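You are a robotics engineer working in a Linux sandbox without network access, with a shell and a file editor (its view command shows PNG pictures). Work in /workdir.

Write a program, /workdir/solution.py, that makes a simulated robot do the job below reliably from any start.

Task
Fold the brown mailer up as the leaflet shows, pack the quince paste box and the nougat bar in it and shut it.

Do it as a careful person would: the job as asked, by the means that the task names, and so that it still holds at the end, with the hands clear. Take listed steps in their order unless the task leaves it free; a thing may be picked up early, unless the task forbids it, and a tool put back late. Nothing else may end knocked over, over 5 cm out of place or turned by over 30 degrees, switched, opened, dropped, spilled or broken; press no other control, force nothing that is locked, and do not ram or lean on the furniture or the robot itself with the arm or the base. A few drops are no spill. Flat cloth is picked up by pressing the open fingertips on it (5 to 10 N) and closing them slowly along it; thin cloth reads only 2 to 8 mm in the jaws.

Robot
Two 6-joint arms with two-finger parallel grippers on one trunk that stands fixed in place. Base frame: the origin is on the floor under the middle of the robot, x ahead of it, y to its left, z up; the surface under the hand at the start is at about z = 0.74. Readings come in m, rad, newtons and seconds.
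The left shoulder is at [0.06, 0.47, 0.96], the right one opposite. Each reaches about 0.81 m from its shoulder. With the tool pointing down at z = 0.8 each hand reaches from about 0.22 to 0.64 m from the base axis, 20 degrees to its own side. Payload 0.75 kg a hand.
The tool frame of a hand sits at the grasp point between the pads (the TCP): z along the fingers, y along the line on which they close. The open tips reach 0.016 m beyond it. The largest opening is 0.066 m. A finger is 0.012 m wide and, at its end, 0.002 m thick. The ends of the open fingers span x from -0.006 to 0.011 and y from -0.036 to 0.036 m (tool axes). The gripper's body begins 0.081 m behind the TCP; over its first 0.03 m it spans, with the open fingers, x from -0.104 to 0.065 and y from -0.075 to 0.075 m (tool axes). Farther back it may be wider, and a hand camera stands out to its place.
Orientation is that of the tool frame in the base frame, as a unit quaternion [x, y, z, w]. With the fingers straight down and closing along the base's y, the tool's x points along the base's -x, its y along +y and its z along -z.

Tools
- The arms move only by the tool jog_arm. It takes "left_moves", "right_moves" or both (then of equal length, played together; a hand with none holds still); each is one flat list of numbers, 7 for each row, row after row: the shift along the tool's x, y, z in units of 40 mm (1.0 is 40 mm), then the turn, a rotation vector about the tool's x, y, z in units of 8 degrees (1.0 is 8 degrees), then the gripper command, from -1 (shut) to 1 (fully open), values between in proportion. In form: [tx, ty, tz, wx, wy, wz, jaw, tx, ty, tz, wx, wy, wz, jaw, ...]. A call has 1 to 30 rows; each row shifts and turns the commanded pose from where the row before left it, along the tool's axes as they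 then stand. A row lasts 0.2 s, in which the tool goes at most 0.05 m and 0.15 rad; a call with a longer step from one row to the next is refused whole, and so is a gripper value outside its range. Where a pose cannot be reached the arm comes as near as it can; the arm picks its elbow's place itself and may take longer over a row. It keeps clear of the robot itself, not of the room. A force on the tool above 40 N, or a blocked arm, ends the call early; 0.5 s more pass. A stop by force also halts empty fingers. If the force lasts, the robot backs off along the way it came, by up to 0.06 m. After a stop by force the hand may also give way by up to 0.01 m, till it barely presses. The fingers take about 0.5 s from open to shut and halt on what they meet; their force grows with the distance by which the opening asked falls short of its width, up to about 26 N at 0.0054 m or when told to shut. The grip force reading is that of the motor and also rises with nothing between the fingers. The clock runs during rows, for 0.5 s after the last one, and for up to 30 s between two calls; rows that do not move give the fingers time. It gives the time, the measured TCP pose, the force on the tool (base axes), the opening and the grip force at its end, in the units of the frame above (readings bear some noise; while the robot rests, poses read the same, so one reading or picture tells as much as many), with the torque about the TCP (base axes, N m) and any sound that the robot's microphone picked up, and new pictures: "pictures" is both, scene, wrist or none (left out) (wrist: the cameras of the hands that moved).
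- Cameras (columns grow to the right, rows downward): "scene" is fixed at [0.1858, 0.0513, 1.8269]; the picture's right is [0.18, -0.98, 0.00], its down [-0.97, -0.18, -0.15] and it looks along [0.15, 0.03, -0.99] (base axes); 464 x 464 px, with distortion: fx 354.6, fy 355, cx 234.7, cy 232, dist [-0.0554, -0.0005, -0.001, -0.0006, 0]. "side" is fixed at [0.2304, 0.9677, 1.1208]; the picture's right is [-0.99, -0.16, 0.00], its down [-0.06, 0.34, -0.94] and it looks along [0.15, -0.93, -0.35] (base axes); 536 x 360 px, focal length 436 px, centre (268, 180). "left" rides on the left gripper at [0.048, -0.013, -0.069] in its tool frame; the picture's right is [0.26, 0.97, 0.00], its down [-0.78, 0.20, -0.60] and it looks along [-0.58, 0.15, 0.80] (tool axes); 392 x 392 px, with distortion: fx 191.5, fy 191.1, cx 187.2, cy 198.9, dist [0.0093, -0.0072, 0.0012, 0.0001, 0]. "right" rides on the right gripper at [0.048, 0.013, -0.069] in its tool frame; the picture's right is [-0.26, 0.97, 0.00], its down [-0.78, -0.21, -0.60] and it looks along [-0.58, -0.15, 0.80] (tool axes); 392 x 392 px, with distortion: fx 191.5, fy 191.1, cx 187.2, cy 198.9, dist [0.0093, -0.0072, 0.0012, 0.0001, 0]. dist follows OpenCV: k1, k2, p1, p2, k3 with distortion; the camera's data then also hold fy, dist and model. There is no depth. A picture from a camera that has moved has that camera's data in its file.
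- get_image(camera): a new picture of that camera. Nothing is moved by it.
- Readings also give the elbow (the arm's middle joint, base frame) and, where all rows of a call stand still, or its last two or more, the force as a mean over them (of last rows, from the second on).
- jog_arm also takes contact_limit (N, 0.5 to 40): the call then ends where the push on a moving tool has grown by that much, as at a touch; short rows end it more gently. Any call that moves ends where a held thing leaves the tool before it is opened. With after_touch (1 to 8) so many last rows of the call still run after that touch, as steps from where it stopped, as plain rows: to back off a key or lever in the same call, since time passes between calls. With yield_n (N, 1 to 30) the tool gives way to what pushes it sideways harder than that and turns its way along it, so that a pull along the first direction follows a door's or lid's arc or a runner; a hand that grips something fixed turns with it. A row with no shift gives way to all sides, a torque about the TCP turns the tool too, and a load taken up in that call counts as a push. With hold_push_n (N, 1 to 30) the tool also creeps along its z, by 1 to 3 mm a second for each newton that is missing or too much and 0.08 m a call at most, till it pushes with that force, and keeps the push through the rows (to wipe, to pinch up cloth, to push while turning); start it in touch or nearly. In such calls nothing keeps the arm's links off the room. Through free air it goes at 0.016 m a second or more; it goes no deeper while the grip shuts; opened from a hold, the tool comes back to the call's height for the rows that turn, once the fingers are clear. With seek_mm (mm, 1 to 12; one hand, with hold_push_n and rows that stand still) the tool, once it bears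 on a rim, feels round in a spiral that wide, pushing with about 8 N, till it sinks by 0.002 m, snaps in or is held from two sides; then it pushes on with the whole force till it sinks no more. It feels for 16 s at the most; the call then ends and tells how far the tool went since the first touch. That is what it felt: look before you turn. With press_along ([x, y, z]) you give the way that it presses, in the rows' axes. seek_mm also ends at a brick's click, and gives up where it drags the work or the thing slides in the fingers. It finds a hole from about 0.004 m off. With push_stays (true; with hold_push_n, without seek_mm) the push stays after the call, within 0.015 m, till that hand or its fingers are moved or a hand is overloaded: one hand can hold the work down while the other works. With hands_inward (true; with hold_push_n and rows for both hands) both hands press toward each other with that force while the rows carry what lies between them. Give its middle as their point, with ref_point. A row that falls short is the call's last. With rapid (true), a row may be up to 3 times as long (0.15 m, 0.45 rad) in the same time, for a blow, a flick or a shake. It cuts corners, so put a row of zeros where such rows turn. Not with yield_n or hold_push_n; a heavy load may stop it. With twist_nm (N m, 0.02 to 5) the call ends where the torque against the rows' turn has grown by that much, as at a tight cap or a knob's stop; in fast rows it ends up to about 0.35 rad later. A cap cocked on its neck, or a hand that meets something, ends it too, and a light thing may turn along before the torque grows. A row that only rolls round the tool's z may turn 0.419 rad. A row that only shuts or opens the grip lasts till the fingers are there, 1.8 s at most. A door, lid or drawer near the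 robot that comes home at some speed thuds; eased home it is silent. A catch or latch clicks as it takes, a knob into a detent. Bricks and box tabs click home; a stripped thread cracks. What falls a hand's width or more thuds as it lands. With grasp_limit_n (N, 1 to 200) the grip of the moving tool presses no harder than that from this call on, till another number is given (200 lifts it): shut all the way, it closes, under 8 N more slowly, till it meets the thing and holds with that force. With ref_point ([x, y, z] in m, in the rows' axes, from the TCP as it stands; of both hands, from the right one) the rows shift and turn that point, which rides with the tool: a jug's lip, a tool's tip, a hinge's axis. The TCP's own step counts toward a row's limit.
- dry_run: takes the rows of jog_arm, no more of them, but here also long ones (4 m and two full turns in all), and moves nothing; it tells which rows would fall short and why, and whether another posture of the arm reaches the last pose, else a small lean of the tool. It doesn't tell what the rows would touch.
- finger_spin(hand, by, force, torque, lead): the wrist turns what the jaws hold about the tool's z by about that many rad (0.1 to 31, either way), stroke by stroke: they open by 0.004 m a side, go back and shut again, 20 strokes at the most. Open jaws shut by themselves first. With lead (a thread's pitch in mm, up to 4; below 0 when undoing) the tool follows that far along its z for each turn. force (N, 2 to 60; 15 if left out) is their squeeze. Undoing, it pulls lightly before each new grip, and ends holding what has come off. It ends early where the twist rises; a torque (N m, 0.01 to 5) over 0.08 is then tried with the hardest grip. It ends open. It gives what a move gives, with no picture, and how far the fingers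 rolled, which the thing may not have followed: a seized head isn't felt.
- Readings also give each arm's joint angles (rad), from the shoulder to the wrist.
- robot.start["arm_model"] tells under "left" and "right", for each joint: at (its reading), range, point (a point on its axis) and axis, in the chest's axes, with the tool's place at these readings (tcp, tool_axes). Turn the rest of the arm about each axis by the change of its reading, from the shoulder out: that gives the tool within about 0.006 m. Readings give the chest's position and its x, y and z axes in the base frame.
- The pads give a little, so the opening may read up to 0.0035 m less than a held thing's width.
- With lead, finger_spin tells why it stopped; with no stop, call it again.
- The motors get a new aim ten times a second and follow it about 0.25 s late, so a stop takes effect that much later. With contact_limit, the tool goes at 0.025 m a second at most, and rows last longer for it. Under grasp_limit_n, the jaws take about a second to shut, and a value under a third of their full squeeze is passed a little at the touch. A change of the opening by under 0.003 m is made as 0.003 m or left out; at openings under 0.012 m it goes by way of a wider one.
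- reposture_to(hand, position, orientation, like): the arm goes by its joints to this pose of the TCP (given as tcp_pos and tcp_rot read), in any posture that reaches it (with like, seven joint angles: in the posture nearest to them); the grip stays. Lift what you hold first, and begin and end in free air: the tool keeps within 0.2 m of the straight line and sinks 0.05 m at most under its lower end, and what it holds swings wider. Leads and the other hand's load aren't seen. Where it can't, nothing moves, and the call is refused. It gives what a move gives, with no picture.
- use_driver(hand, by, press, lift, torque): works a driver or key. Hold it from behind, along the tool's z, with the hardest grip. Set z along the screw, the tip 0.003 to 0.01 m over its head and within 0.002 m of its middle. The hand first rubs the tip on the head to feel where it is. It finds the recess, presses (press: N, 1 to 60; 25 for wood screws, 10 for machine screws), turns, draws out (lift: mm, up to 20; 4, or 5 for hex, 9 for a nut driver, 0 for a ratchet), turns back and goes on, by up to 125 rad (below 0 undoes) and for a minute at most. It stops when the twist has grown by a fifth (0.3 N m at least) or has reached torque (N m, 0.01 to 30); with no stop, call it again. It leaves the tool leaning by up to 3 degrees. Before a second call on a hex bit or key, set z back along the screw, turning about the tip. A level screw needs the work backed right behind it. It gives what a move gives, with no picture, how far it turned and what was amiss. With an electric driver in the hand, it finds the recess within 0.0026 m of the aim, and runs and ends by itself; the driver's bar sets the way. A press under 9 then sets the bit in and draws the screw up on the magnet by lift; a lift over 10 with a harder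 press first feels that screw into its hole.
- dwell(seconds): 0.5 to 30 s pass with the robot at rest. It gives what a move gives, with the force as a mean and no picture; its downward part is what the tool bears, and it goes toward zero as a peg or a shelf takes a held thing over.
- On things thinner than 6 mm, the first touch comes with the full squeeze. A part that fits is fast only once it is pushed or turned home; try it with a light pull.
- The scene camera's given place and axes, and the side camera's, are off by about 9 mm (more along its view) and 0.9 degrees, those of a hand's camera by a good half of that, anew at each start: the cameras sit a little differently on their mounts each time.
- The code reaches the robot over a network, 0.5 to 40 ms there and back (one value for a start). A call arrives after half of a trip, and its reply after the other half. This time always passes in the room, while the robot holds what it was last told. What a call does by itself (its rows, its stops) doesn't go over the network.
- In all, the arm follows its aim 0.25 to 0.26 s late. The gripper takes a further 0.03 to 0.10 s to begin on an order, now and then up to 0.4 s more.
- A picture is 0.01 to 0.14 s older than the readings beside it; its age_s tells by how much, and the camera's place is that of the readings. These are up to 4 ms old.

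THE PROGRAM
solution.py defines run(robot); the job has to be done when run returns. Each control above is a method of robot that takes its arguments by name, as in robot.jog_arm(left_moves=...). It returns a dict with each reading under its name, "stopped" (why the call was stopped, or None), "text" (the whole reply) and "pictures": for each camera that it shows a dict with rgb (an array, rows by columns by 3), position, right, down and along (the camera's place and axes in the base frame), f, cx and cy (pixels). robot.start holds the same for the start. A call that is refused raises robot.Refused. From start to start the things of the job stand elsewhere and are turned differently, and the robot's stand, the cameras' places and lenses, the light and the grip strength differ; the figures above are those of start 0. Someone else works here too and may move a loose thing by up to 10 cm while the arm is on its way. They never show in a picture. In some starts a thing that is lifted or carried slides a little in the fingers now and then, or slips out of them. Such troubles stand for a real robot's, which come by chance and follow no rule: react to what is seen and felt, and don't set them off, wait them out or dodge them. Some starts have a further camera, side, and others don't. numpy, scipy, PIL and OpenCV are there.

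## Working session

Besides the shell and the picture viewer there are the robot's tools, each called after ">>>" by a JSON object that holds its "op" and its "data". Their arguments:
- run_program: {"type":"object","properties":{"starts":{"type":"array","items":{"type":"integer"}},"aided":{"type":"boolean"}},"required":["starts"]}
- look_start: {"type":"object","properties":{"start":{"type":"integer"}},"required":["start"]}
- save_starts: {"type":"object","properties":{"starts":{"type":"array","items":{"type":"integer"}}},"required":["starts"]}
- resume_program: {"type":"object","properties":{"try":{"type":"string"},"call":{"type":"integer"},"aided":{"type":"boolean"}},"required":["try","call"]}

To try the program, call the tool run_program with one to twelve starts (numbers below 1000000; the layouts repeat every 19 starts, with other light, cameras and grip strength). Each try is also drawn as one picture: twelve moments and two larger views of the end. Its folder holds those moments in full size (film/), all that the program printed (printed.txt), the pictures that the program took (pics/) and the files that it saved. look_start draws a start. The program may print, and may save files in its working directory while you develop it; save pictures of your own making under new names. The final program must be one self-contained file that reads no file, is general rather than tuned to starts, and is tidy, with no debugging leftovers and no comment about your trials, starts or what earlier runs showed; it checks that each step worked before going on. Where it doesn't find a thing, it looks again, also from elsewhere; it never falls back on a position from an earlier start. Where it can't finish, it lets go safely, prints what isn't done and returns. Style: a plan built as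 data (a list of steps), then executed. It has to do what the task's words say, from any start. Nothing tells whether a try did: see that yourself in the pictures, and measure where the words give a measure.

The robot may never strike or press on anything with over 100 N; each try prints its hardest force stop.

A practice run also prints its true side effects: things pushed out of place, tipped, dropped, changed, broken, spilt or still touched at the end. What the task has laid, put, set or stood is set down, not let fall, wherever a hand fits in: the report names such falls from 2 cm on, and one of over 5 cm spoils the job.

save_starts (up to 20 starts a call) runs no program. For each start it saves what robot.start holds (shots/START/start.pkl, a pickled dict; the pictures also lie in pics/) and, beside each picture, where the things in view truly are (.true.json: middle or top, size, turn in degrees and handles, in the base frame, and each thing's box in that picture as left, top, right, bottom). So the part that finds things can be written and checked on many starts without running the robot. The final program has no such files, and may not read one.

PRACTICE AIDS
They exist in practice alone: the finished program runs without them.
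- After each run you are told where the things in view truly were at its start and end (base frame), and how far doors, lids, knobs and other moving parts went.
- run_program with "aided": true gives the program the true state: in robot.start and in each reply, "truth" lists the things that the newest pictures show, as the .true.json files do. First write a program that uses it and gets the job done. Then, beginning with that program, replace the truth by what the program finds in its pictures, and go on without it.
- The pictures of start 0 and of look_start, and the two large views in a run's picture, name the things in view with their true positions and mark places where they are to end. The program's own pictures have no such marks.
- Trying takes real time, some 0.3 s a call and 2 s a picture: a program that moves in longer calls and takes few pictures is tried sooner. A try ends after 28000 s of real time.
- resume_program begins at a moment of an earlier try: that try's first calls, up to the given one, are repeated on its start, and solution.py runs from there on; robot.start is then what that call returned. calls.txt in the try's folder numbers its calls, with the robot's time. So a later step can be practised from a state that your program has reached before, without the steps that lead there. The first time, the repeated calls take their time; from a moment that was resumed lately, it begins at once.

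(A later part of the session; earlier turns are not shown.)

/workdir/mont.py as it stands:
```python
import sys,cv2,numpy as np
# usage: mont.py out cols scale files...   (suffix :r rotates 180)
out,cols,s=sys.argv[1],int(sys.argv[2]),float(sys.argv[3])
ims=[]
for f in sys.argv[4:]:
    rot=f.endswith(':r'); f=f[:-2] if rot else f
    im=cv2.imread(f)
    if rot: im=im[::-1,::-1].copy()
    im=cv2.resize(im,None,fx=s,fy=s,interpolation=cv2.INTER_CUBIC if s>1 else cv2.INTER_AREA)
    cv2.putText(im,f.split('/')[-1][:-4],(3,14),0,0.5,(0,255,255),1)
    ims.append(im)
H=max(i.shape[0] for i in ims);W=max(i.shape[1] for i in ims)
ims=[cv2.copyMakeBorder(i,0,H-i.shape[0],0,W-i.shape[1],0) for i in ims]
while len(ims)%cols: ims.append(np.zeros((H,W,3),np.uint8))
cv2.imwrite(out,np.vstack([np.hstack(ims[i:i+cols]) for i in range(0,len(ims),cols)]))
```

```bash
cd /workdir && cat ctl.py mv.py geo.py lib.py && cat solution.py
```

```text
import numpy as np, pickle, kin
from scipy.spatial.transform import Rotation as Rot
from lib import rx,ry,rz,lean,D
TIP=np.array([0.0035,0,0.0137])
SAG=np.radians([0,-.181,-.116,-.5,-.3,0]);DRAG=np.radians([.17,.45,.52,.22,.285,.22]);DRAGG=np.radians([0,.103,0,0,0,0])
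def gravity(pts,ax,R):
    S,E,W=pts[0],pts[2],pts[4];out=np.zeros(6)
    for m,p,k in((7.84,(S+E)/2,2),(7.84,(E+W)/2,4),(8.82,W+R[:,2]*.09-R[:,0]*.01,6)): out[:k]-=m*np.cross(ax[:k],p-pts[:k])[:,2]
    return out
K=np.array([185,280,240,100,120,60.])
class Arm:
    def __init__(s,h,r,x):
        s.h=h;s.x=x;s.read(r);s.qc=s.q.copy();s.qd=s.q.copy();s.dir=np.zeros(6);s.jaw=1. if s.width>0.06 else -1.;s.goal=s.true()
        s.cmd=kin.fk(h,s.q);s.push=np.zeros(3)
    def read(s,r):
        s.q=kin.ik(s.h,r[s.h+'_tcp_pos'],Rot.from_quat(r[s.h+'_tcp_rot']).as_matrix(),r[s.h+'_joint angles'][5]<0)
        if s.q is None: s.q=kin.q6(r[s.h+'_joint angles'])
        s.width=r[s.h+'_grip_width'];s.F=np.array(r[s.h+'_contact_force'])
    def base(s): return np.array([.06,.47*kin.SG[s.h],.8]),Rot.from_rotvec(s.x[15:18]).as_matrix()
    def true(s,q=None):
        t,R=kin.fk(s.h,(s.q if q is None else q)+s.x[6:12]);S,B=s.base();R=B@R
        return S+B@(t-S)+s.x[12:15]+R@TIP,R
    def solve(s,p,R):
        S,B=s.base();q=kin.ik(s.h,S+B.T@(p-R@TIP-s.x[12:15]-S),B.T@R)
        if q is None or kin.margin(q-s.x[6:12])<0.01: raise ValueError(f'{s.h} cannot reach {p} {q}')
        return q-s.x[6:12]
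    def rows(s,wps,v,w,ff=1):
        out=[];p0,R0=s.goal
        for wp in wps:
            p1,R1=wp[:2];jaw=wp[2] if len(wp)>2 and wp[2] is not None else s.jaw
            F1=wp[3] if len(wp)>3 else np.zeros(3)
            dr=Rot.from_matrix(R0.T@R1).as_rotvec()
            n=int(max(1,np.ceil(np.linalg.norm(p1-p0)/v-1e-6),np.ceil(np.linalg.norm(dr)/w-1e-6)))
            for i in range(1,n+1):
                q=s.solve(p0+(p1-p0)*i/n,R0@Rot.from_rotvec(dr*i/n).as_matrix())
                s.dir=np.clip(s.dir+(q-s.qd)/np.radians(0.1),-1,1);s.qd=q
                pts,ax,t,R=kin.chain(s.h,q);tau=np.cross(ax,t+R@TIP-pts)@(s.push+(F1-s.push)*i/n)
                gr=gravity(pts,ax,R);out+=s.step(q+SAG*gr+ff*s.dir*(DRAG+DRAGG*abs(gr))+tau/K,jaw)
            p0,R0=p1,R1;s.jaw=jaw;s.push=F1
        s.goal=(p0,R0);return out
    def step(s,qc,jaw):
        p,R=kin.fk(s.h,qc);p0,R0=s.cmd;dr=Rot.from_matrix(R0.T@R).as_rotvec();out=[]
        n=int(max(1,np.ceil(np.linalg.norm(p-p0)/0.049),np.ceil(np.linalg.norm(dr)/0.148)))
        for i in range(n):
            out.append([float(x) for x in [*(R0.T@(p-p0)/n/0.04),*(dr/n/np.radians(8)),jaw]]);R0=R0@Rot.from_rotvec(dr/n).as_matrix()
        s.cmd=(p,R);s.qc=qc;return out
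class Ctl:
    def __init__(s,robot,cal,c,M):
        s.robot=robot;s.r=robot.start;s.c,s.M=np.array(c),M;s.log=[]
        s.arm={h:Arm(h,s.r,cal[h]) for h in kin.SG};s.out=open('out.txt','w')
    def W(s,wp): return (s.c+s.M@np.array(wp[0],float)/1000,s.M@wp[1],*wp[2:3],*[s.M@np.array(f,float) for f in wp[3:]])
    def at(s,h): p,R=s.arm[h].true();return (p-s.c)@s.M*1000,s.M.T@R
    def goal(s,h): p,R=s.arm[h].goal;return (p-s.c)@s.M*1000,s.M.T@R
    def sync(s,h,p=None,R=None):
        a=s.arm[h];a.goal=s.W((p,R)) if p is not None else a.true();q=a.solve(*a.goal);a.qd=q;a.qc=q;a.cmd=kin.fk(h,q)
        s.r=s.robot.reposture_to(hand=h,position=[float(x) for x in a.cmd[0]],orientation=[float(x) for x in Rot.from_matrix(a.cmd[1]).as_quat()],like=[float(x) for x in [*q[:2],0,*q[2:]]])
        s.note('sync',[h])
    def move(s,left=None,right=None,v=30,w=0.13,pic='none',tag='',ff=1,**kw):
        rows={h:s.arm[h].rows([s.W(x) for x in wps],v/1000,w,ff) for h,wps in(('left',left),('right',right)) if wps}
        n=max(map(len,rows.values()))
        for h in rows: rows[h]+=[[0.]*6+[s.arm[h].jaw]]*(n-len(rows[h]))
        for i in range(0,n,30):
            s.r=s.robot.jog_arm(**{h+'_moves':sum(rows[h][i:i+30],[]) for h in rows},pictures=pic if i+30>=n else 'none',**kw)
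            bad=s.r['stopped'] or 'out of reach' in s.r['text']
            if bad: break
        s.note(tag,list(rows))
        if bad:
            for h in rows: a=s.arm[h];a.goal=a.true();a.qd=a.qc=a.q.copy();a.cmd=kin.fk(h,a.q)
            if not kw: raise RuntimeError('stopped')
        return s.r
    def look(s,cam='scene',tag=''):
        r=s.robot.get_image(camera=cam);s.log.append((tag or cam,r,None));s.say(' ',tag,s.angles(r));return r
    def say(s,*a): print(*a,file=s.out,flush=True)
    def note(s,tag,hands):
        for a in s.arm.values(): a.read(s.r)
        s.log.append((tag,s.r,{h:dict(a.__dict__) for h,a in s.arm.items()}))
        t=f"{s.r['clock']:.0f} {tag}"
        for h in hands:
            p=s.at(h)[0];t+=f" {h[0].upper()}{np.round(p,0).astype(int).tolist()} e{np.round(p-s.goal(h)[0],1).tolist()} F{np.round(s.arm[h].F).astype(int).tolist()}"
        if s.r['stopped']: t+=' STOP '+str(s.r['stopped'])[:100]
        ex=[l for l in s.r['text'].split('\n') if 'sound' in l or 'short' in l or 'hear' in l]
        s.say(t,*ex,'|',s.angles(s.r))
    def angles(s,r):
        o=[];m=''
        for t in r.get('truth',[]):
            n=t['name']
            if n=='brown mailer':
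                d=np.round((np.array(t['centre'])-s.c)*1000-[0,0,1]).astype(int);m=f"M{d.tolist()} y{t['yaw']+90:.0f} t{t['tilt']}"
                if abs(d).max()==0 and t['yaw']==-90 and t['tilt']==0: m='M0'
            elif 'now' in t and abs(t['now'])>0.9: o.append(''.join(w[0] for w in n.split()[2:]).upper()+f"={t['now']:.0f}")
        return m+' '+' '.join(sorted(o))
    def save(s): pickle.dump(s.log,open('log.pkl','wb'))
    def resume(s,run):
        L=pickle.load(open(f'/workdir/runs/{run}/log.pkl','rb'))
        e=[x for x in L if x[2] and x[1]['clock']<=s.r['clock']+0.051][-1]
        for h in s.arm: s.arm[h].__dict__.update(e[2][h])
        s.note('resumed after '+e[0],list(s.arm))
def fin(p,R,side,jaw=1,F=(0,0,0)): return (np.array(p,float)-R[:,1]*side*16.5*(jaw+1),R,jaw,F)
def start(robot,go,run=None):
    g=Ctl(robot,pickle.load(open('/workdir/cal7.pkl','rb')),[0.348,0.02,0.74],np.eye(3))
    if run: g.resume(run)
    try: go(g)
    finally: g.save()
from ctl import *
from geo import on,frame,mirror,check,draw
def toolR(z,y):
    z=np.array(z,float);z/=np.linalg.norm(z);y=np.array(y,float);y-=z*(y@z);y/=np.linalg.norm(y);return np.c_[np.cross(y,z),y,z]
def locate(g):
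    r=g.robot.get_image(camera='scene')
    t=[t for t in r['truth'] if t['name']=='brown mailer'][0]
    g.c=np.array(t['centre'][:2]+[.74]);g.M=rz(t['yaw']+90);g.say('located',g.c,t['yaw']+90)
def hold(g,h,p,R,jaw,N=18):
    p=np.array(p,float)
    g.move(**{h:[(p+[0,0,80],R,jaw),(p+[0,0,12],R,jaw)]})
    g.move(**{h:[(p+[0,0,2],R,jaw),(p+[0,0,2],R,jaw,[0,0,-N/2]),(p+[0,0,2],R,jaw,[0,0,-N])]},v=5,tag='hold')
def rad(u,a): a=np.radians(a);return np.array([u[0]*np.cos(a),u[1]*np.cos(a),np.sin(a)])
def pad(u,lam,cam=1):
    """tool with the closing axis along the outward direction u, fingers leaning inward; side = which finger is the outer one"""
    return toolR(-rad(u,90-lam),np.array([*u,0.])*cam)
Z=np.array([0,0,1.])
def pry(g,sg,hinge,u,r,lam=12,N=10,top=38,cam=1,v=8,turn=0):
    h='left' if sg>0 else 'right';mv=lambda wps,**k:g.move(**{h:[mirror(w,sg) for w in wps]},**k)
    f=lambda p,F=(0,0,0),t=0:fin(p,pad(u,lam-t,cam),cam,1,F);o=np.array([*hinge,0.]);U=rad(u,0);e=o+U*r
    mv([f(e+U*10+Z*90),f(e+U*8+Z*12)])
    mv([f(e+U*5+Z*4),f(e+U*5,-2*Z),f(e+U*4-Z,-8*Z),f(e-Z,-4*Z-4*U),f(e-U-Z,-N*U-4*Z)]+[f(e-U-Z,-N*U-Z*k) for k in(13,26,26,13,5)],v=3,tag='in',pic='wrist')
    n=int(np.ceil(np.radians(top)*r/v))
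    mv([f(o+rad(u,a)*(r-1),-rad(u,a)*N+rad(u,a+90)*1.5*a/top,turn*a/top) for a in np.linspace(0,top,n+1)[1:]],v=50,tag='lift')
    mv([f(o+rad(u,top)*(r+8),t=turn),f(e+U*15+Z*(r*np.sin(np.radians(top))+15))],v=15,tag='off',pic='wrist')
def stand(az,tilt,roll): return lean(az,tilt,roll)
KAP=0.048
def el(a): return np.sign(a)*min(abs(a),10+.42*abs(a))
def zforce(b,l,L,cap=14,b0=0):
    """force at the lid point L from its hinge that holds the chain at (b,l)"""
    r=63.3*np.array([np.cos(np.radians(b)),np.sin(np.radians(b))]);d=L*np.array([np.cos(np.radians(b+l)),np.sin(np.radians(b+l))])
    A=np.array([[-(r+d)[1],(r+d)[0]],[-d[1],d[0]]]);F=np.linalg.solve(A,[KAP*180*min(el(b),b-b0),KAP*164*el(l)])
    F*=min(1,cap/np.linalg.norm(F));return np.array([F[0],0,F[1]])
def scoop(g,sg,hinge,u,r,lam=42,cam=1,depth=12):
    h='left' if sg>0 else 'right';mv=lambda wps,**k:g.move(**{h:[mirror(w,sg) for w in wps]},**k)
    A=pad(u,lam,cam);f=lambda p,F=(0,0,0):fin(p,A,cam,1,F);U=rad(u,0);Z=np.array([0,0,1.]);e=np.array([*hinge,0.])+U*r
    mv([f(e+U*16+Z*25),f(e+U*11+Z*6)],v=15)
    mv([f(e+U*6+Z*1.5),f(e-U*depth+Z*1.5)],v=5,tag='under',pic='wrist')
    return f
import numpy as np, cv2, kin
from scipy.spatial.transform import Rotation as Rot
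from scipy.spatial import ConvexHull
from lib import rx,ry,rz,lean,D
MID=1.5
def rect(x0,x1,y0,y1): return [(x0,y0),(x1,y0),(x1,y1),(x0,y1)]
EAR=[(59,90),(116,90),(114.5,115),(101,140.3),(63,140.3),(59,136)]
# name: parent, hinge point, axis, outline
P={'floor':(None,None,None,rect(-56.5,56.5,-93.1,93.1)),
 'front':('floor',(-56.5,0),(0,1),rect(-117.8,-56.5,-90,90)),
 'back':('floor',(56.5,0),(0,-1),rect(56.5,119.8,-90,90)),
 'lid':('back',(119.8,0),(0,-1),rect(119.8,229,-82,82)),
 'tuck':('lid',(229,0),(0,-1),[(229,-76),(268,-76),(277,-72),(282,-66),(284,-59),(284,59),(282,66),(277,72),(268,76),(229,76)])}
for s,n in((1,'L'),(-1,'R')):
    m=lambda o,a=1:[(x*a,y*s) for x,y in o][::int(a*s)]
    P['fear'+n]=('front',(0,90*s),(s,0),m(EAR,-1));P['bear'+n]=('back',(0,90*s),(s,0),m(EAR))
    P['wing'+n]=('lid',(0,82*s),(s,0),m([(122,82),(221,82),(203,134.4),(167,134.4),(152.2,124.7),(137.3,112.7),(128.5,102.6),(123.4,92)]))
    P['outer'+n]=('floor',(0,93.1*s),(s,0),m(rect(-57.3,57.3,93.1,156.1)))
    P['top'+n]=('outer'+n,(0,156.1*s),(s,0),m(rect(-54,54,156.1,163)))
    P['inner'+n]=('top'+n,(0,163*s),(s,0),m([(-53.4,163),(53.4,163),(50.6,221.6),(-50.6,221.6)]))
def frame(name,A):
    """(origin, rotation) taking flat coordinates of a panel to the mailer frame"""
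    par,h,ax,_=P[name]
    if par is None: return np.zeros(3),np.eye(3)
    o,R=frame(par,A);Q=Rot.from_rotvec(np.array([*ax,0.])*np.radians(A.get(name,0))).as_matrix();h=np.array([*h,MID])
    return o+R@(h-Q@h),R@Q
def on(name,A,p,R=None):
    o,Q=frame(name,A);p=o+Q@np.array(p,float)
    return p if R is None else (p,Q@R)
def slab(name,A):
    o,R=frame(name,A);return np.array([(x,y,z) for z in(0,3) for x,y in P[name][3]])@R.T+o
def cub(x0,x1,y0,y1,z0,z1): return np.array([(x,y,z) for x in(x0,x1) for y in(y0,y1) for z in(z0,z1)],float)
def hand(w,sg):
    H={}
    for s in(1,-1):
        H['f+' if s>0 else 'f-']=np.array([(x-3.5,s*(w/2+y),-z) for z,xs,t in((0,(-2,9),2),(62,(-36,26),35),(75,(-33,26),41),(88,(-30,26),41)) for x in xs for y in(0,t)],float)
    H['rail']=cub(-30,24,-76,76,-118,-88);H['cam']=cub(20,62,-13*sg-14,-13*sg+14,-105,-78);H['dummy']=cub(-114,-50,-31,31,-160,-103);H['body']=cub(-50,30,-38,38,-250,-118)
    return H
def dist(A,B):
    """signed distance of two convex point sets (approx. for overlap)"""
    M=(A[:,None]-B[None]).reshape(-1,3);lo=np.maximum(M.min(0),-M.max(0)).max()
    if lo>40: return lo
    return ConvexHull(M,qhull_options='QJ').equations[:,3].max()
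MY=np.diag([1.,-1,1])
def mirror(wp,sg):
    if sg>0: return wp
    return (np.array(wp[0],float)*[1,-1,1],MY@wp[1]@MY,*wp[2:3],*[np.array(f,float)*[1,-1,1] for f in wp[3:]])
def solid(wp,sg):
    w=33*((wp[2] if len(wp)>2 and wp[2] is not None else -1)+1);return {k:v@wp[1].T+wp[0] for k,v in hand(w,sg).items()}
def joints(h,wp,c,M=np.eye(3)):
    R=M@wp[1];return kin.ik(h,np.array([*c[:2],.74])+M@np.array(wp[0],float)/1000-R@[.0035,0,.0137],R)
def check(A,left=None,right=None,c=(.37,0),lim=8):
    W={k:slab(k,A) for k in P};W['deck']=cub(-400,180-c[0]*1000,-700,700,33,94);W['table']=cub(-160,600,-700,700,-30,0)
    out=[];Hs={}
    for h,wp,sg in(('left',left,1),('right',right,-1)):
        if wp is None: continue
        Hs[h]=solid(wp,sg);q=joints(h,wp,c)
        out.append(f"{h[0].upper()}:"+('UNREACH' if q is None else f"m{np.degrees(kin.margin(q)):.0f} q3={np.degrees(q[2]):.0f} q456={np.round(np.degrees(q[3:])).astype(int).tolist()}"))
        for k,v in Hs[h].items():
            for n,b in W.items():
                d=dist(v,b)
                if d<lim: out.append(f"{k}/{n}={d:.0f}")
    if len(Hs)==2:
        d=min((dist(a,b),k,n) for k,a in Hs['left'].items() for n,b in Hs['right'].items());out.append(f"hands {d[1]}/{d[2]}={d[0]:.0f}")
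    return ' '.join(out)
def draw(A,left=None,right=None,c=(.37,0),views=((180,25),(90,0),(180,89)),s=0.9,size=400):
    S=[(slab(k,A),(110,160,200)) for k in P]
    for wp,sg,col in((left,1,(200,120,100)),(right,-1,(110,190,110))):
        if wp is not None: S+=[(v,col) for v in solid(wp,sg).values()]
    ims=[]
    for az,el in views:
        a,e=np.radians([az,el]);f=np.array([np.cos(a)*np.cos(e),np.sin(a)*np.cos(e),np.sin(e)]);r=np.array([-np.sin(a),np.cos(a),0]);u=np.cross(f,r)
        im=np.full((size,size,3),255,np.uint8);Z=np.full((size,size),-1e9);yy,xx=np.mgrid[:size,:size];ID=np.zeros((size,size),int);k=0
        for V,col in S:
            V=V-[40,0,80];Q=np.c_[V@r*s+size/2,size/2-V@u*s,V@f];hl=ConvexHull(Q,qhull_options='QJ');k+=1
            for t,eq in zip(hl.simplices,hl.equations):
                if eq[2]<1e-3: continue
                m=cv2.fillConvexPoly(np.zeros((size,size),np.uint8),np.round(Q[t,:2]).astype(np.int32),1)>0
                z=np.clip(-(eq[0]*xx+eq[1]*yy+eq[3])/eq[2],Q[t,2].min(),Q[t,2].max());m&=z>Z;Z[m]=z[m];im[m]=np.array(col)*(0.65+0.35*(eq[2]*.8-eq[1]*.5+eq[0]*.2));ID[m]=k
        im[(ID!=np.roll(ID,1,0))|(ID!=np.roll(ID,1,1))]=0;ims.append(im)
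    return np.hstack(ims)
import numpy as np, json, pickle
from scipy.spatial.transform import Rotation as Rot
np.set_printoptions(precision=3,suppress=True,linewidth=160)
D=np.diag([-1.,1,-1])
def rx(a): return Rot.from_euler('x',a,degrees=True).as_matrix()
def ry(a): return Rot.from_euler('y',a,degrees=True).as_matrix()
def rz(a): return Rot.from_euler('z',a,degrees=True).as_matrix()
def lean(az,tilt,roll=0):
    """tool leaning by tilt so that the fingers point toward azimuth az; roll about the vertical first"""
    a=np.radians(az); ax=np.array([np.sin(a),-np.cos(a),0])
    return Rot.from_rotvec(ax*np.radians(tilt)).as_matrix()@rz(roll)@D
TIP=0.016
def tip(p,R): return np.array(p,float)-R[:,2]*TIP
class Rig:
    def __init__(s,robot,log=True):
        s.robot=robot; s.r=robot.start; s.log=[]; s.verbose=log
        s.cmd={h:s.meas(h) for h in('left','right')}
        s.jaw={h:(1. if s.r[h+'_grip_width']>0.06 else -1.) for h in('left','right')}
    def meas(s,h): return np.array(s.r[h+'_tcp_pos']),Rot.from_quat(s.r[h+'_tcp_rot']).as_matrix()
    def rows(s,h,wps,v,w):
        p0,R0=s.cmd[h];jaw=s.jaw[h];out=[]
        for wp in wps:
            p1=np.array(wp[0],float);R1=wp[1]; jaw=wp[2] if len(wp)>2 and wp[2] is not None else jaw
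            dr=Rot.from_matrix(R0.T@R1).as_rotvec()
            n=int(max(1,np.ceil(np.linalg.norm(p1-p0)/v-1e-6),np.ceil(np.linalg.norm(dr)/w-1e-6)))
            R=R0
            for i in range(n):
                out.append([float(x) for x in list(R.T@(p1-p0)/n/0.04)+list(dr/n/np.radians(8))+[jaw]])
                R=R@Rot.from_rotvec(dr/n).as_matrix()
            p0,R0=p1,R1
        return out,(p0,R0),jaw
    def move(s,left=None,right=None,v=0.04,w=0.13,pic='none',tag='',**kw):
        rows={}
        for h,wps in(('left',left),('right',right)):
            if wps: rows[h],s.cmd[h],s.jaw[h]=s.rows(h,wps,v,w)
        n=max(map(len,rows.values()))
        for h in rows: rows[h]+=[[0.]*6+[s.jaw[h]]]*(n-len(rows[h]))
        for i in range(0,n,30):
            s.r=s.robot.jog_arm(**{h+'_moves':sum(rows[h][i:i+30],[]) for h in rows},pictures=pic if i+30>=n else 'none',**kw)
            if s.r['stopped']: break
        s.note(tag,list(rows))
        if s.r["stopped"] or "out of reach" in s.r["text"]:
            for h in rows: s.cmd[h]=s.meas(h)
        return s.r
    def sync(s,h,p,R):
        s.r=s.robot.reposture_to(hand=h,position=[float(x) for x in p],orientation=[float(x) for x in Rot.from_matrix(R).as_quat()])
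        s.cmd[h]=(np.array(p,float),R); s.note('sync',[h])
    def note(s,tag,hands):
        s.log.append((tag,s.r,{h:s.cmd[h] for h in s.cmd}))
        if not s.verbose: return
        t=f"{s.r['clock']:.1f} {tag}"
        for h in hands:
            p,R=s.meas(h)
            t+=f" {h[0].upper()} tip{np.round((p+R[:,2]*TIP)*1000,1)} e{np.round((p-s.cmd[h][0])*1000,1)} F{s.r[h+'_contact_force']} w{s.r[h+'_grip_width']*1000:.1f}"
        if s.r['stopped']: t+=' STOP '+str(s.r['stopped'])[:100]
        ex=[l for l in s.r['text'].split('\n') if 'sound' in l or 'short' in l or 'hear' in l]
        print(t,*ex)
        if 'truth' in s.r and s.verbose>1: print('     ',s.angles())
    def angles(s):
        o=''
        for t in s.r['truth']:
            n=t['name']
            if n=='brown mailer': o=f"M{t['centre']} y{t['yaw']} t{t['tilt']} "+o
            elif 'now' in t and abs(t['now'])>0.5: o+=' '+''.join(w[0] for w in n.split()[2:]).upper()+f"={t['now']:.0f}"
        return o
    def mailer(s):
        t=[t for t in s.r['truth'] if t['name']=='brown mailer'][0]
        return np.array(t['centre'][:2]+[0.74]),rz(t['yaw']+90)
    def save(s): pickle.dump(s.log,open('log.pkl','wb'))
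import sys; sys.path.insert(0,'/workdir')
from st import *
def run(robot): start(robot,go,'029_start7')
def go(g):
    locate(g)
    side1(g,1);side2(g,1)
    unhold(g,'right',120);locate(g)
```

```bash
cd /workdir && cat runs/030_start7/out.txt | cut -c1-260 | tail -32; ls runs/030_start7/pics | tail -30; ls runs/030_start7
```

```text
285 lift 60 L[-2, 156, 53] e[-2.0, -1.0, -3.0] F[4, -2, -2] | M[0, 0, 0] y-1 t0 BW=74 FW=74 LBE=76 LFE=82 LIW=43 LLW=10 LOW=6 LWT=12 RBE=76 RFE=81
288 off L[0, 213, 72] e[0.1, -0.3, -0.6] F[5, -4, -2] | M[0, 0, 0] y-1 t0 BW=74 FW=74 LBE=76 LFE=82 LIW=19 LWT=1 RBE=76 RFE=81
290 ready L[0, 239, 9] e[0.3, 0.5, 0.2] F[-4, 1, 2] | M[0, 0, 0] y-1 t0 BW=74 FW=74 L=-43 LIW=19 LWT=1 RBE=76 RFE=81
292 under L[0, 213, 5] e[0.1, 0.2, -0.6] F[-4, 3, 3] | M[0, 0, 0] y-1 t0 BW=74 FW=74 LBE=76 LFE=82 LIW=19 LWT=1 RBE=76 RFE=81
293 roll (8, 34, 42, 0, 42) L[1, 203, 31] e[0.9, 0.2, 0.6] F[1, 2, -3] | M[0, 0, 0] y-1 t0 BW=74 FW=74 LBE=76 LFE=82 LIW=29 LOW=6 LWT=5 RBE=76 RFE=81
295 roll (17, 41, 42, 0, 42) L[0, 188, 51] e[0.4, 0.4, -1.1] F[-2, 2, -3] | M[0, 0, 0] y-1 t0 BW=74 FW=74 LBE=76 LFE=82 LIW=38 LOW=11 RBE=76 RFE=81
296 roll (28, 46, 46, 0, 42) L[1, 168, 72] e[1.2, 1.2, 0.3] F[-1, 2, -2] | M[0, 0, 0] y-1 t0 BW=74 FW=74 LBE=76 LFE=82 LIW=41 LLW=10 LOW=22 RBE=76 RFE=81
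297 roll (40, 50, 52, 25, 40) L[1, 153, 74] e[0.6, -1.3, 0.9] F[0, 0, 1] | M[0, 0, 0] y-1 t0 BW=74 FW=74 LFE=82 LIW=35 LLW=10 LOW=43 LWT=10 RBE=76 RFE=81
299 roll (55, 55, 60, 50, 38) L[0, 132, 70] e[-0.2, -1.6, 0.8] F[-5, 2, 2] | M[0, 0, 0] y-1 t0 BW=73 FW=74 LFE=82 LIW=32 LLW=10 LOW=62 LWT=8 RBE=76 RFE=81
300 roll (70, 62, 62, 47, 36) L[0, 102, 71] e[0.4, -2.4, 1.2] F[-4, 4, 3] | M[0, 0, 0] y-1 t0 BW=72 FW=74 LFE=87 LIW=29 LLW=10 LOW=82 LWT=7 RBE=76 RFE=81
   M[0, 0, 0] y-1 t0 BW=72 FW=74 LBE=87 LFE=87 LIW=29 LLW=10 LOW=82 LWT=7 RBE=76 RFE=81
302 roll (80, 74, 48, 46, 35) L[1, 86, 70] e[0.7, -2.2, 1.7] F[-1, 3, -2] | M[0, 0, 0] y-1 t0 BW=72 FW=74 LBE=104 LFE=105 LIW=32 LLW=10 LOW=94 LWT=9 RBE=76 RFE=81
303 roll (88, 90, 30, 44, 35) L[2, 76, 65] e[1.9, -2.1, 4.3] F[-3, 5, 5] | M[0, 0, 0] y-1 t0 BW=72 FW=73 LBE=109 LFE=112 LIW=44 LLW=10 LOW=96 LWT=26 RBE=76 RFE=81
   M[0, 0, 0] y-1 t0 BW=72 FW=73 LBE=109 LFE=112 LIW=44 LLW=10 LOW=96 LWT=26 RBE=76 RFE=81
305 roll (90, 112, 12, 39, 35) L[2, 72, 59] e[2.0, -4.4, 4.9] F[-5, 6, 3] | M[0, 0, 0] y-1 t0 BW=72 FW=73 LBE=107 LFE=107 LIW=49 LLW=10 LOW=95 LWT=48 RBE=76 RFE=81
306 roll (90, 135, 0, 33, 36) L[2, 72, 53] e[1.9, -7.0, 7.9] F[-4, 6, 7] | M[0, 0, 0] y-1 t0 BW=72 FW=73 LBE=106 LFE=106 LIW=70 LLW=10 LOW=95 LWT=47 RBE=76 RFE=81
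   M[0, 0, 0] y-1 t0 BW=72 FW=73 LBE=106 LFE=106 LIW=71 LLW=10 LOW=95 LWT=47 RBE=76 RFE=81
307 squeeze 26 L[3, 75, 48] e[2.9, -6.3, 15.7] F[-5, 4, 22] | M[0, 0, 0] y-1 t0 BW=71 FW=73 LFE=101 LIW=93 LLW=10 LOW=93 LWT=38 RBE=76 RFE=81
   width 0.028
308 squeeze 18 L[3, 77, 48] e[3.4, -8.1, 19.5] F[-7, 6, 23] | M[0, 0, 0] y-1 t0 BW=71 FW=73 LFE=97 LIW=103 LLW=10 LOW=92 LWT=34 RBE=76 RFE=81
   width 0.0248
309 squeeze 12 L[3, 79, 48] e[3.2, -9.9, 21.8] F[-2, -1, 13] | M[0, 0, 0] y-1 t0 BW=71 FW=73 LFE=95 LIW=107 LLW=10 LOW=92 LWT=30 RBE=76 RFE=81
   width 0.0238
311 squeeze 4 L[3, 81, 48] e[3.1, -11.3, 22.0] F[-1, -3, 12] | M[0, 0, 0] y-1 t0 BW=71 FW=73 LBE=89 LFE=89 LIW=111 LLW=10 LOW=89 LWT=30 RBE=76 RFE=81
   width 0.0227
312 squeeze 4 L[3, 81, 48] e[3.1, -11.3, 22.0] F[0, -2, 11] | M[0, 0, 0] y-1 t0 BW=71 FW=73 LBE=89 LFE=89 LIW=111 LLW=10 LOW=89 LWT=30 RBE=76 RFE=81
   width 0.0227
   M[0, 0, 0] y-1 t0 BW=72 FW=73 LBE=89 LFE=89 LIW=111 LLW=10 LOW=89 LWT=30 RBE=76 RFE=81
314 open L[0, 88, 111] e[-0.4, -1.5, 0.9] F[0, 0, -4] | M[0, 0, 0] y-1 t0 BW=72 FW=73 LBE=77 LFE=82 LIW=61 LLW=10 LOW=52 RBE=76 RFE=81
   M[0, 0, 0] y-1 t0 BW=72 FW=73 LBE=77 LFE=82 LIW=61 LLW=10 LOW=52 LWT=23 RBE=76 RFE=81
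316  R[0, -51, 123] e[-0.1, 0.6, 1.1] F[-1, -1, -3] | M[-1, -1, 0] y-1 t0 BW=72 FW=73 L=-43 LBE=77 LFE=82 LIW=61 LLW=10 LOW=52 LWT=23 RBE=76 RFE=81
located [0.39  0.018 0.74 ] -1.0
170_left.json
170_left.png
171_left.json
171_left.png
172_side.json
172_side.png
173_left.json
173_left.png
174_left.json
174_left.png
175_side.json
175_side.png
176_left.json
176_left.png
177_left.json
177_left.png
178_left.json
178_left.png
179_left.json
179_left.png
181_left.json
181_left.png
182_side.json
182_side.png
183_left.json
183_left.png
184_side.json
184_side.png
186_scene.json
186_scene.png
calls.txt
film
film.png
log.pkl
out.txt
pics
printed.txt
solution.py
```

```bash
cd /workdir && python3 mont.py v/a.png 4 1 runs/030_start7/pics/{171_left,174_left,178_left,181_left}.png && python3 mont.py v/b.png 2 1.4 runs/030_start7/pics/{172_side,175_side,182_side,184_side}.png
```

```text
(no output)
```

View /workdir/v/a.png

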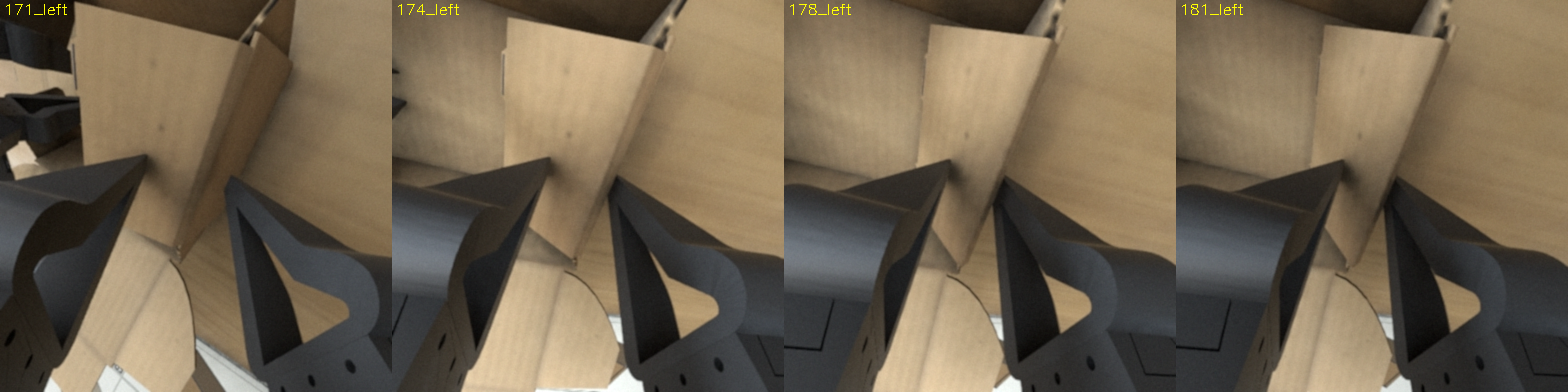

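View /workdir/v/b.png

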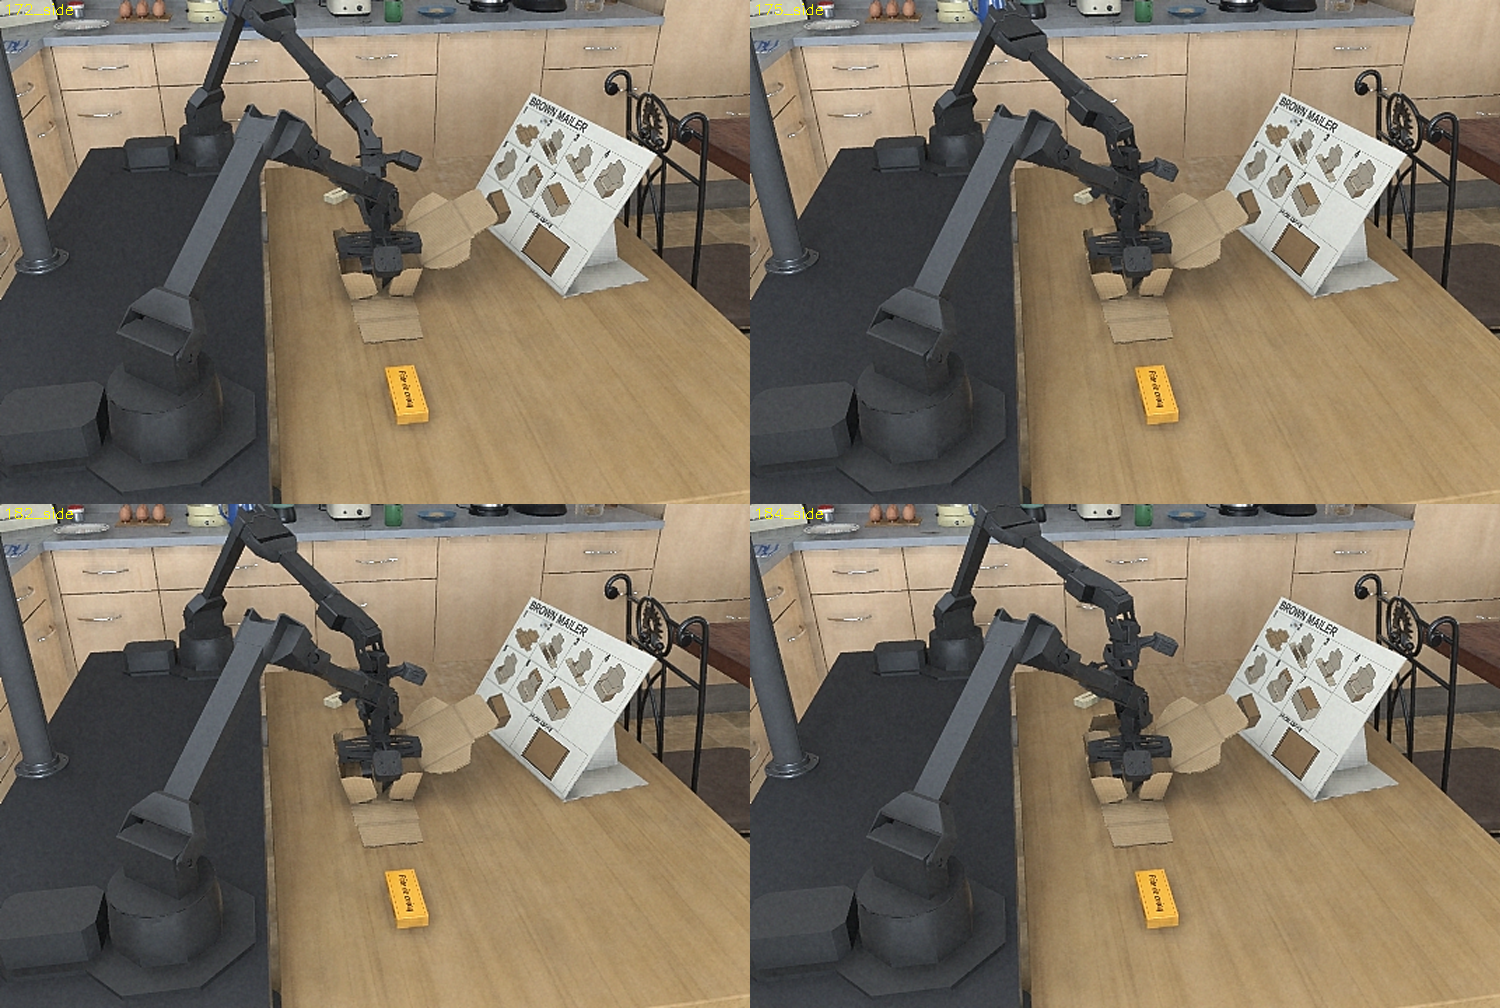

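```bash
cd /workdir && cat runs/029_start7/out.txt | cut -c1-200 | awk 'NR<=22'; echo ----; cat runs/027_start7/out.txt | cut -c1-220 | tail -26; echo ---; cat runs/028_start7/out.txt | cut -c1-200 | awk 'NR<=16'
```

```text
153 resumed after open L[139, 167, 113] e[0.1, 0.6, 1.7] F[5, -2, -5] R[-22, -200, 152] e[1.0, -1.6, 2.0] F[1, 2, 0] | M[31, -2, 0] y-1 t0 L=-43 LBE=-8 LLW=10 RBE=-8 RFE=-20
located [0.379 0.018 0.74 ] -1.0
158 sync R[-2, -94, 143] e[-2.0, -3.9, -6.8] F[-6, -6, -1] | M[0, 0, 0] y-1 t0 FW=89 L=-43 LBE=-8 LLW=10 RBE=-8 RFE=-20
159 sync L[-41, 221, 120] e[-1.3, 0.8, -10.0] F[5, -1, -2] | M[0, 0, 0] y-1 t0 BW=79 FW=89 L=-43 LFE=-20 RBE=-8 RFE=-20
160  R[1, -46, 90] e[1.0, -0.9, -0.0] F[-4, -6, 0] | M[0, 0, 0] y-1 t0 BW=79 FW=89 L=-43 LFE=-20 RBE=-8 RFE=-20
162  R[0, -45, 12] e[-0.4, -0.2, -0.2] F[0, 1, 3] | M[0, 0, 0] y-1 t0 BW=79 FW=89 L=-43 LFE=-20 RBE=-8 RFE=-20
163 hold R[-1, -45, 3] e[-1.2, -0.5, 0.8] F[-3, -5, 7] | M[0, 1, 0] y-1 t0 BW=79 FW=89 L=-43 LFE=-20 RBE=-8 RFE=-20
165 spread R[-3, -45, 3] e[-3.1, 0.4, 0.5] F[2, 6, 30] | M[7, 2, 0] y-1 t0 BW=77 FW=78 L=-43 LFE=-20 RBE=-8 RFE=-20
167 ear L[-99, 123, 17] e[0.7, 0.9, -0.6] F[-3, 3, 3] | M[7, 2, 0] y-1 t0 BW=77 FW=78 LFE=-20 RBE=-8 RFE=-20
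170 ear 60 L[-27, 114, 18] e[-0.1, -1.5, 0.4] F[-5, 5, 2] | M[7, 2, 0] y-1 t0 BW=77 FW=78 LBE=-8 LFE=58 RBE=-8 RFE=-20
172 ear 125 L[-25, 68, 18] e[-2.5, -3.3, 0.2] F[-3, 4, 3] | M[7, 2, 0] y-1 t0 BW=77 FW=78 LBE=-8 LFE=137 RBE=-8 RFE=-20
   M[6, 2, 0] y-1 t0 BW=77 FW=78 LBE=-8 LFE=138 RBE=-8 RFE=-20
185 ear off L[-30, 177, 58] e[-0.5, -0.8, 0.4] F[4, -3, -3] | M[6, 2, 0] y-1 t0 BW=77 FW=78 LBE=-8 LFE=82 RBE=-8 RFE=-20
188 ear L[100, 122, 18] e[-0.2, -0.4, -0.2] F[-5, 3, 2] | M[6, 2, 0] y-1 t0 BW=77 FW=78 LBE=-8 LFE=82 LLW=10 RBE=-8 RFE=-20
191 ear 60 L[37, 117, 23] e[6.6, 2.0, 4.7] F[10, -1, -2] | M[6, 2, 0] y0 t0 BW=93 FW=78 LBE=51 LFE=82 LLW=10 RBE=-8 RFE=-20
193 ear 125 L[28, 68, 20] e[1.7, -2.9, 2.4] F[-4, 5, 3] | M[6, 2, 0] y0 t0 BW=74 FW=78 LBE=127 LFE=82 LLW=10 RBE=-8 RFE=-20
   M[6, 1, 0] y0 t0 BW=74 FW=78 LBE=130 LFE=82 LLW=10 RBE=-8 RFE=-20
206 ear off L[31, 178, 58] e[-1.3, -0.1, -0.5] F[4, -2, -3] | M[6, 1, 0] y0 t0 BW=74 FW=78 LBE=77 LFE=82 LLW=10 RBE=-8 RFE=-20
208  R[0, -45, 123] e[0.3, -0.1, 0.8] F[-2, -2, -4] | M[5, 1, 0] y0 t0 BW=74 FW=77 L=-43 LBE=77 LFE=82 LLW=10 RBE=-8 RFE=-20
located [0.384 0.019 0.74 ] 0.0
212 sync L[-2, 94, 143] e[-2.5, 3.8, -6.8] F[-4, 5, -1] | M0 BW=74 FW=77 L=-43 LBE=77 LFE=82 LLW=10 RBE=-8 RFE=-20
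216 sync R[-43, -220, 118] e[-3.2, -0.4, -12.0] F[6, 3, -2] | M0 BW=74 FW=77 L=-43 LBE=77 LFE=82 LLW=10 RFE=-20
----
   M[26, -51, 0] y-15 t0 BW=71 FW=86 L=-44 LBE=-8 LFE=-15 RBE=-8 RFE=-20
180 ear off L[-29, 162, 73] e[1.8, -1.5, 6.5] F[4, -2, -4] | M[26, -51, 0] y-15 t0 BW=71 FW=86 L=-44 LBE=-8 LFE=-15 RBE=-8 RFE=-20
183 ear L[87, 118, 36] e[4.0, -2.4, 10.3] F[-4, 3, 4] | M[26, -51, 0] y-15 t0 BW=71 FW=86 LBE=-8 LFE=-15 LLW=10 RBE=-8 RFE=-20
185 ear 60 L[33, 111, 36] e[1.5, -4.4, 9.9] F[5, -3, -3] | M[26, -51, 0] y-15 t0 BW=71 FW=86 L=-44 LBE=-8 LFE=-15 RBE=-8 RFE=-20
187 ear 125 L[33, 69, 38] e[6.4, -4.6, 12.5] F[-4, 3, 2] | M[26, -51, 0] y-15 t0 BW=71 FW=86 LBE=-8 LFE=-15 LLW=10 RBE=-8 RFE=-20
   M[26, -51, 0] y-15 t0 BW=71 FW=86 LBE=-8 LFE=-15 LLW=10 RBE=-8 RFE=-20
200 ear off L[34, 163, 73] e[2.3, -2.3, 7.4] F[4, -3, -4] | M[26, -51, 0] y-15 t0 BW=71 FW=86 L=-44 LBE=-8 LFE=-15 RBE=-8 RFE=-20
202  R[-3, -39, 164] e[9.0, 6.0, 41.6] F[-1, 0, -2] | M[26, -51, 0] y-15 t0 BW=71 FW=86 L=-44 LBE=-8 LFE=-15 LLW=10 RBE=-8 RFE=-20
located [ 0.405 -0.033  0.74 ] -15.0
204 sync L[-15, 93, 142] e[-3.0, 3.0, -7.9] F[-6, 5, -1] | M[0, 0, 0] y-15 t0 BW=71 FW=86 L=-44 LBE=-8 LFE=-15 LLW=10 RBE=-8 RFE=-20
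206 sync R[-42, -220, 122] e[-2.1, -0.5, -8.2] F[5, 2, -3] | M[0, 0, 0] y-15 t0 BW=71 FW=86 LBE=-8 LFE=-15 LLW=10 RFE=-20
208  L[-13, 45, 12] e[-1.0, 0.0, -0.3] F[1, -2, 2] | M[0, 0, 0] y-15 t0 BW=71 FW=86 L=-44 LBE=-8 LFE=-15 LLW=10 RFE=-20
209 hold L[-13, 45, 3] e[-1.4, 0.2, 0.7] F[0, 4, 30] | M[1, 0, 0] y-15 t0 BW=71 FW=86 L=-44 LBE=-8 LFE=-15 LLW=10 RFE=-20
212 ear R[-84, -132, 24] e[-6.6, -9.9, -2.5] F[3, 3, -2] STOP stopped in row 10 (right hand): the force on the tool passed its limit at 40 N (the readings are fro | M[12, 6, 0] y-11 t0 BW=71 FW=81 L=-44 LBE=-8 LFE=-15 RF
214 ear 60 R[-27, -109, 38] e[3.7, 4.1, 12.2] F[-5, -3, 2] | M[36, 18, 0] y-4 t0 BW=70 FW=82 LBE=-8 LFE=-15 RBE=-8 RFE=-13
216 ear 125 R[-29, -68, 38] e[-3.1, 5.6, 12.1] F[-3, -3, 3] | M[41, 25, 0] y-1 t0 BW=70 FW=82 LBE=-8 LFE=-15 RBE=-8 RFE=-15
   M[41, 25, 0] y-1 t0 BW=70 FW=82 LBE=-8 LFE=-15 RBE=-8 RFE=-15
230 ear off R[-29, -161, 75] e[1.3, 2.1, 9.3] F[4, 4, -4] | M[41, 25, 0] y-1 t0 BW=70 FW=82 LBE=-8 LFE=-15 RBE=-8 RFE=-15
232 ear R[85, -120, 38] e[2.0, 1.0, 12.2] F[-4, -3, 4] | M[41, 25, 0] y-1 t0 BW=70 FW=82 LBE=-8 LFE=-15 RBE=-8 RFE=-15
234 ear 60 R[30, -111, 38] e[-0.9, 3.6, 12.2] F[4, 2, -4] | M[41, 25, 0] y-1 t0 BW=70 FW=82 LBE=-8 LFE=-15 RBE=-8 RFE=-15
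236 ear 125 R[31, -67, 42] e[4.4, 6.1, 16.3] F[-4, -4, 3] | M[41, 25, 0] y-1 t0 BW=70 FW=82 LBE=-8 LFE=-15 RBE=-8 RFE=-15
   M[41, 25, 0] y-1 t0 BW=70 FW=82 LBE=-8 LFE=-15 RBE=-8 RFE=-15
250 ear off R[33, -163, 76] e[1.2, 1.9, 10.3] F[4, 3, -3] | M[41, 25, 0] y-1 t0 BW=70 FW=82 LBE=-8 LFE=-15 RBE=-8 RFE=-15
252  L[-3, 42, 169] e[9.4, -2.5, 47.2] F[-1, 1, -2] | M[41, 25, 0] y-1 t0 BW=70 FW=82 L=-44 LBE=-8 LFE=-15 LLW=11 RBE=-8 RFE=-15
located [ 0.446 -0.008  0.74 ] -1.0
   M[0, 0, 0] y-1 t0 BW=70 FW=82 L=-44 LBE=-8 LFE=-15 LLW=11 RBE=-8 RFE=-15
---
153 resumed after open L[139, 167, 113] e[0.1, 0.6, 1.7] F[5, -2, -5] R[-22, -200, 152] e[1.0, -1.6, 2.0] F[1, 2, 0] | M[31, -2, 0] y-1 t0 L=-43 LBE=-8 LLW=10 RBE=-8 RFE=-20
located [0.379 0.018 0.74 ] -1.0
155 sync R[-16, -94, 144] e[-4.3, -4.2, -6.5] F[-4, -4, 0] | M[0, 0, 0] y-1 t0 FW=89 L=-43 LBE=-8 LLW=10 RBE=-8 RFE=-20
157 sync L[-41, 221, 120] e[-1.2, 1.2, -9.9] F[5, -1, -2] | M[0, 0, 0] y-1 t0 BW=79 FW=89 L=-43 LFE=-20 RBE=-8 RFE=-20
159  R[-13, -45, 12] e[-0.6, -0.0, 0.3] F[1, 1, 2] | M[0, 0, 0] y-1 t0 BW=79 FW=89 L=-43 LFE=-20 RBE=-8 RFE=-20
160 hold R[-13, -44, 4] e[-1.2, 0.5, 1.5] F[2, 2, 25] | M[1, 2, 0] y-1 t0 BW=78 FW=89 L=-43 LFE=-20 RBE=-8 RFE=-20
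163 ear L[-103, 121, 26] e[0.2, 0.8, 0.1] F[-3, 4, 3] | M[0, 2, 0] y-1 t0 BW=78 FW=89 L=-43 LFE=-20 RBE=-8 RFE=-20
165 ear 60 L[-35, 114, 25] e[-4.5, 0.3, -1.2] F[-11, 10, 5] | M[4, 0, 2] y-3 t1 BW=78 FW=104 LBE=-8 LFE=21 LOW=-4 LWT=3 RBE=-8 RFE=-20 ROW=2
167 ear 125 L[-24, 84, 23] e[2.4, 10.9, -3.3] F[-12, 32, 17] | M[15, -7, 3] y-9 t1 BW=78 FW=108 LBE=-8 LFE=21 LOW=-5 LWT=4 RBE=-8 RFE=-20 ROW=2
   M[15, -9, 2] y-10 t1 BW=78 FW=108 LBE=-8 LFE=17 LOW=-4 LWT=3 RBE=-8 RFE=-20 ROW=2
180 ear off L[-43, 164, 63] e[-9.2, -12.8, -3.3] F[6, -11, -8] | M[0, 62, 21] y-17 t10 BW=87 FW=67 LFE=46 LOW=-1 RBE=-8 RFE=-5 RLW=-2 ROW=7 RWT=2
184 ear L[95, 107, 14] e[-8.1, -12.5, -12.3] F[-6, 3, 3] | M[65, 11, 1] y-56 t0 BW=71 FW=92 LBE=-8 LFE=20 LIW=1 RBE=-7 RFE=-15
187 ear 60 L[22, 100, 15] e[-12.3, -13.7, -11.0] F[5, -2, -4] | M[65, 11, 0] y-56 t0 BW=71 FW=89 L=-46 LFE=20 RBE=-7 RFE=-15 RLW=-1
189 ear 125 L[22, 59, 18] e[-7.5, -14.3, -7.5] F[-3, 3, 4] | M[65, 11, 0] y-56 t0 BW=71 FW=89 L=-46 LFE=20 RBE=-7 RFE=-15 RLW=-1
   M[65, 10, 0] y-56 t0 BW=71 FW=89 L=-46 LFE=20 RBE=-7 RFE=-15 RLW=-1
202 ear off L[28, 165, 54] e[-8.4, -11.8, -11.9] F[4, -3, -3] | M[65, 10, 0] y-56 t0 BW=71 FW=89 L=-46 LFE=20 RBE=-7 RFE=-15 RLW=-1
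```

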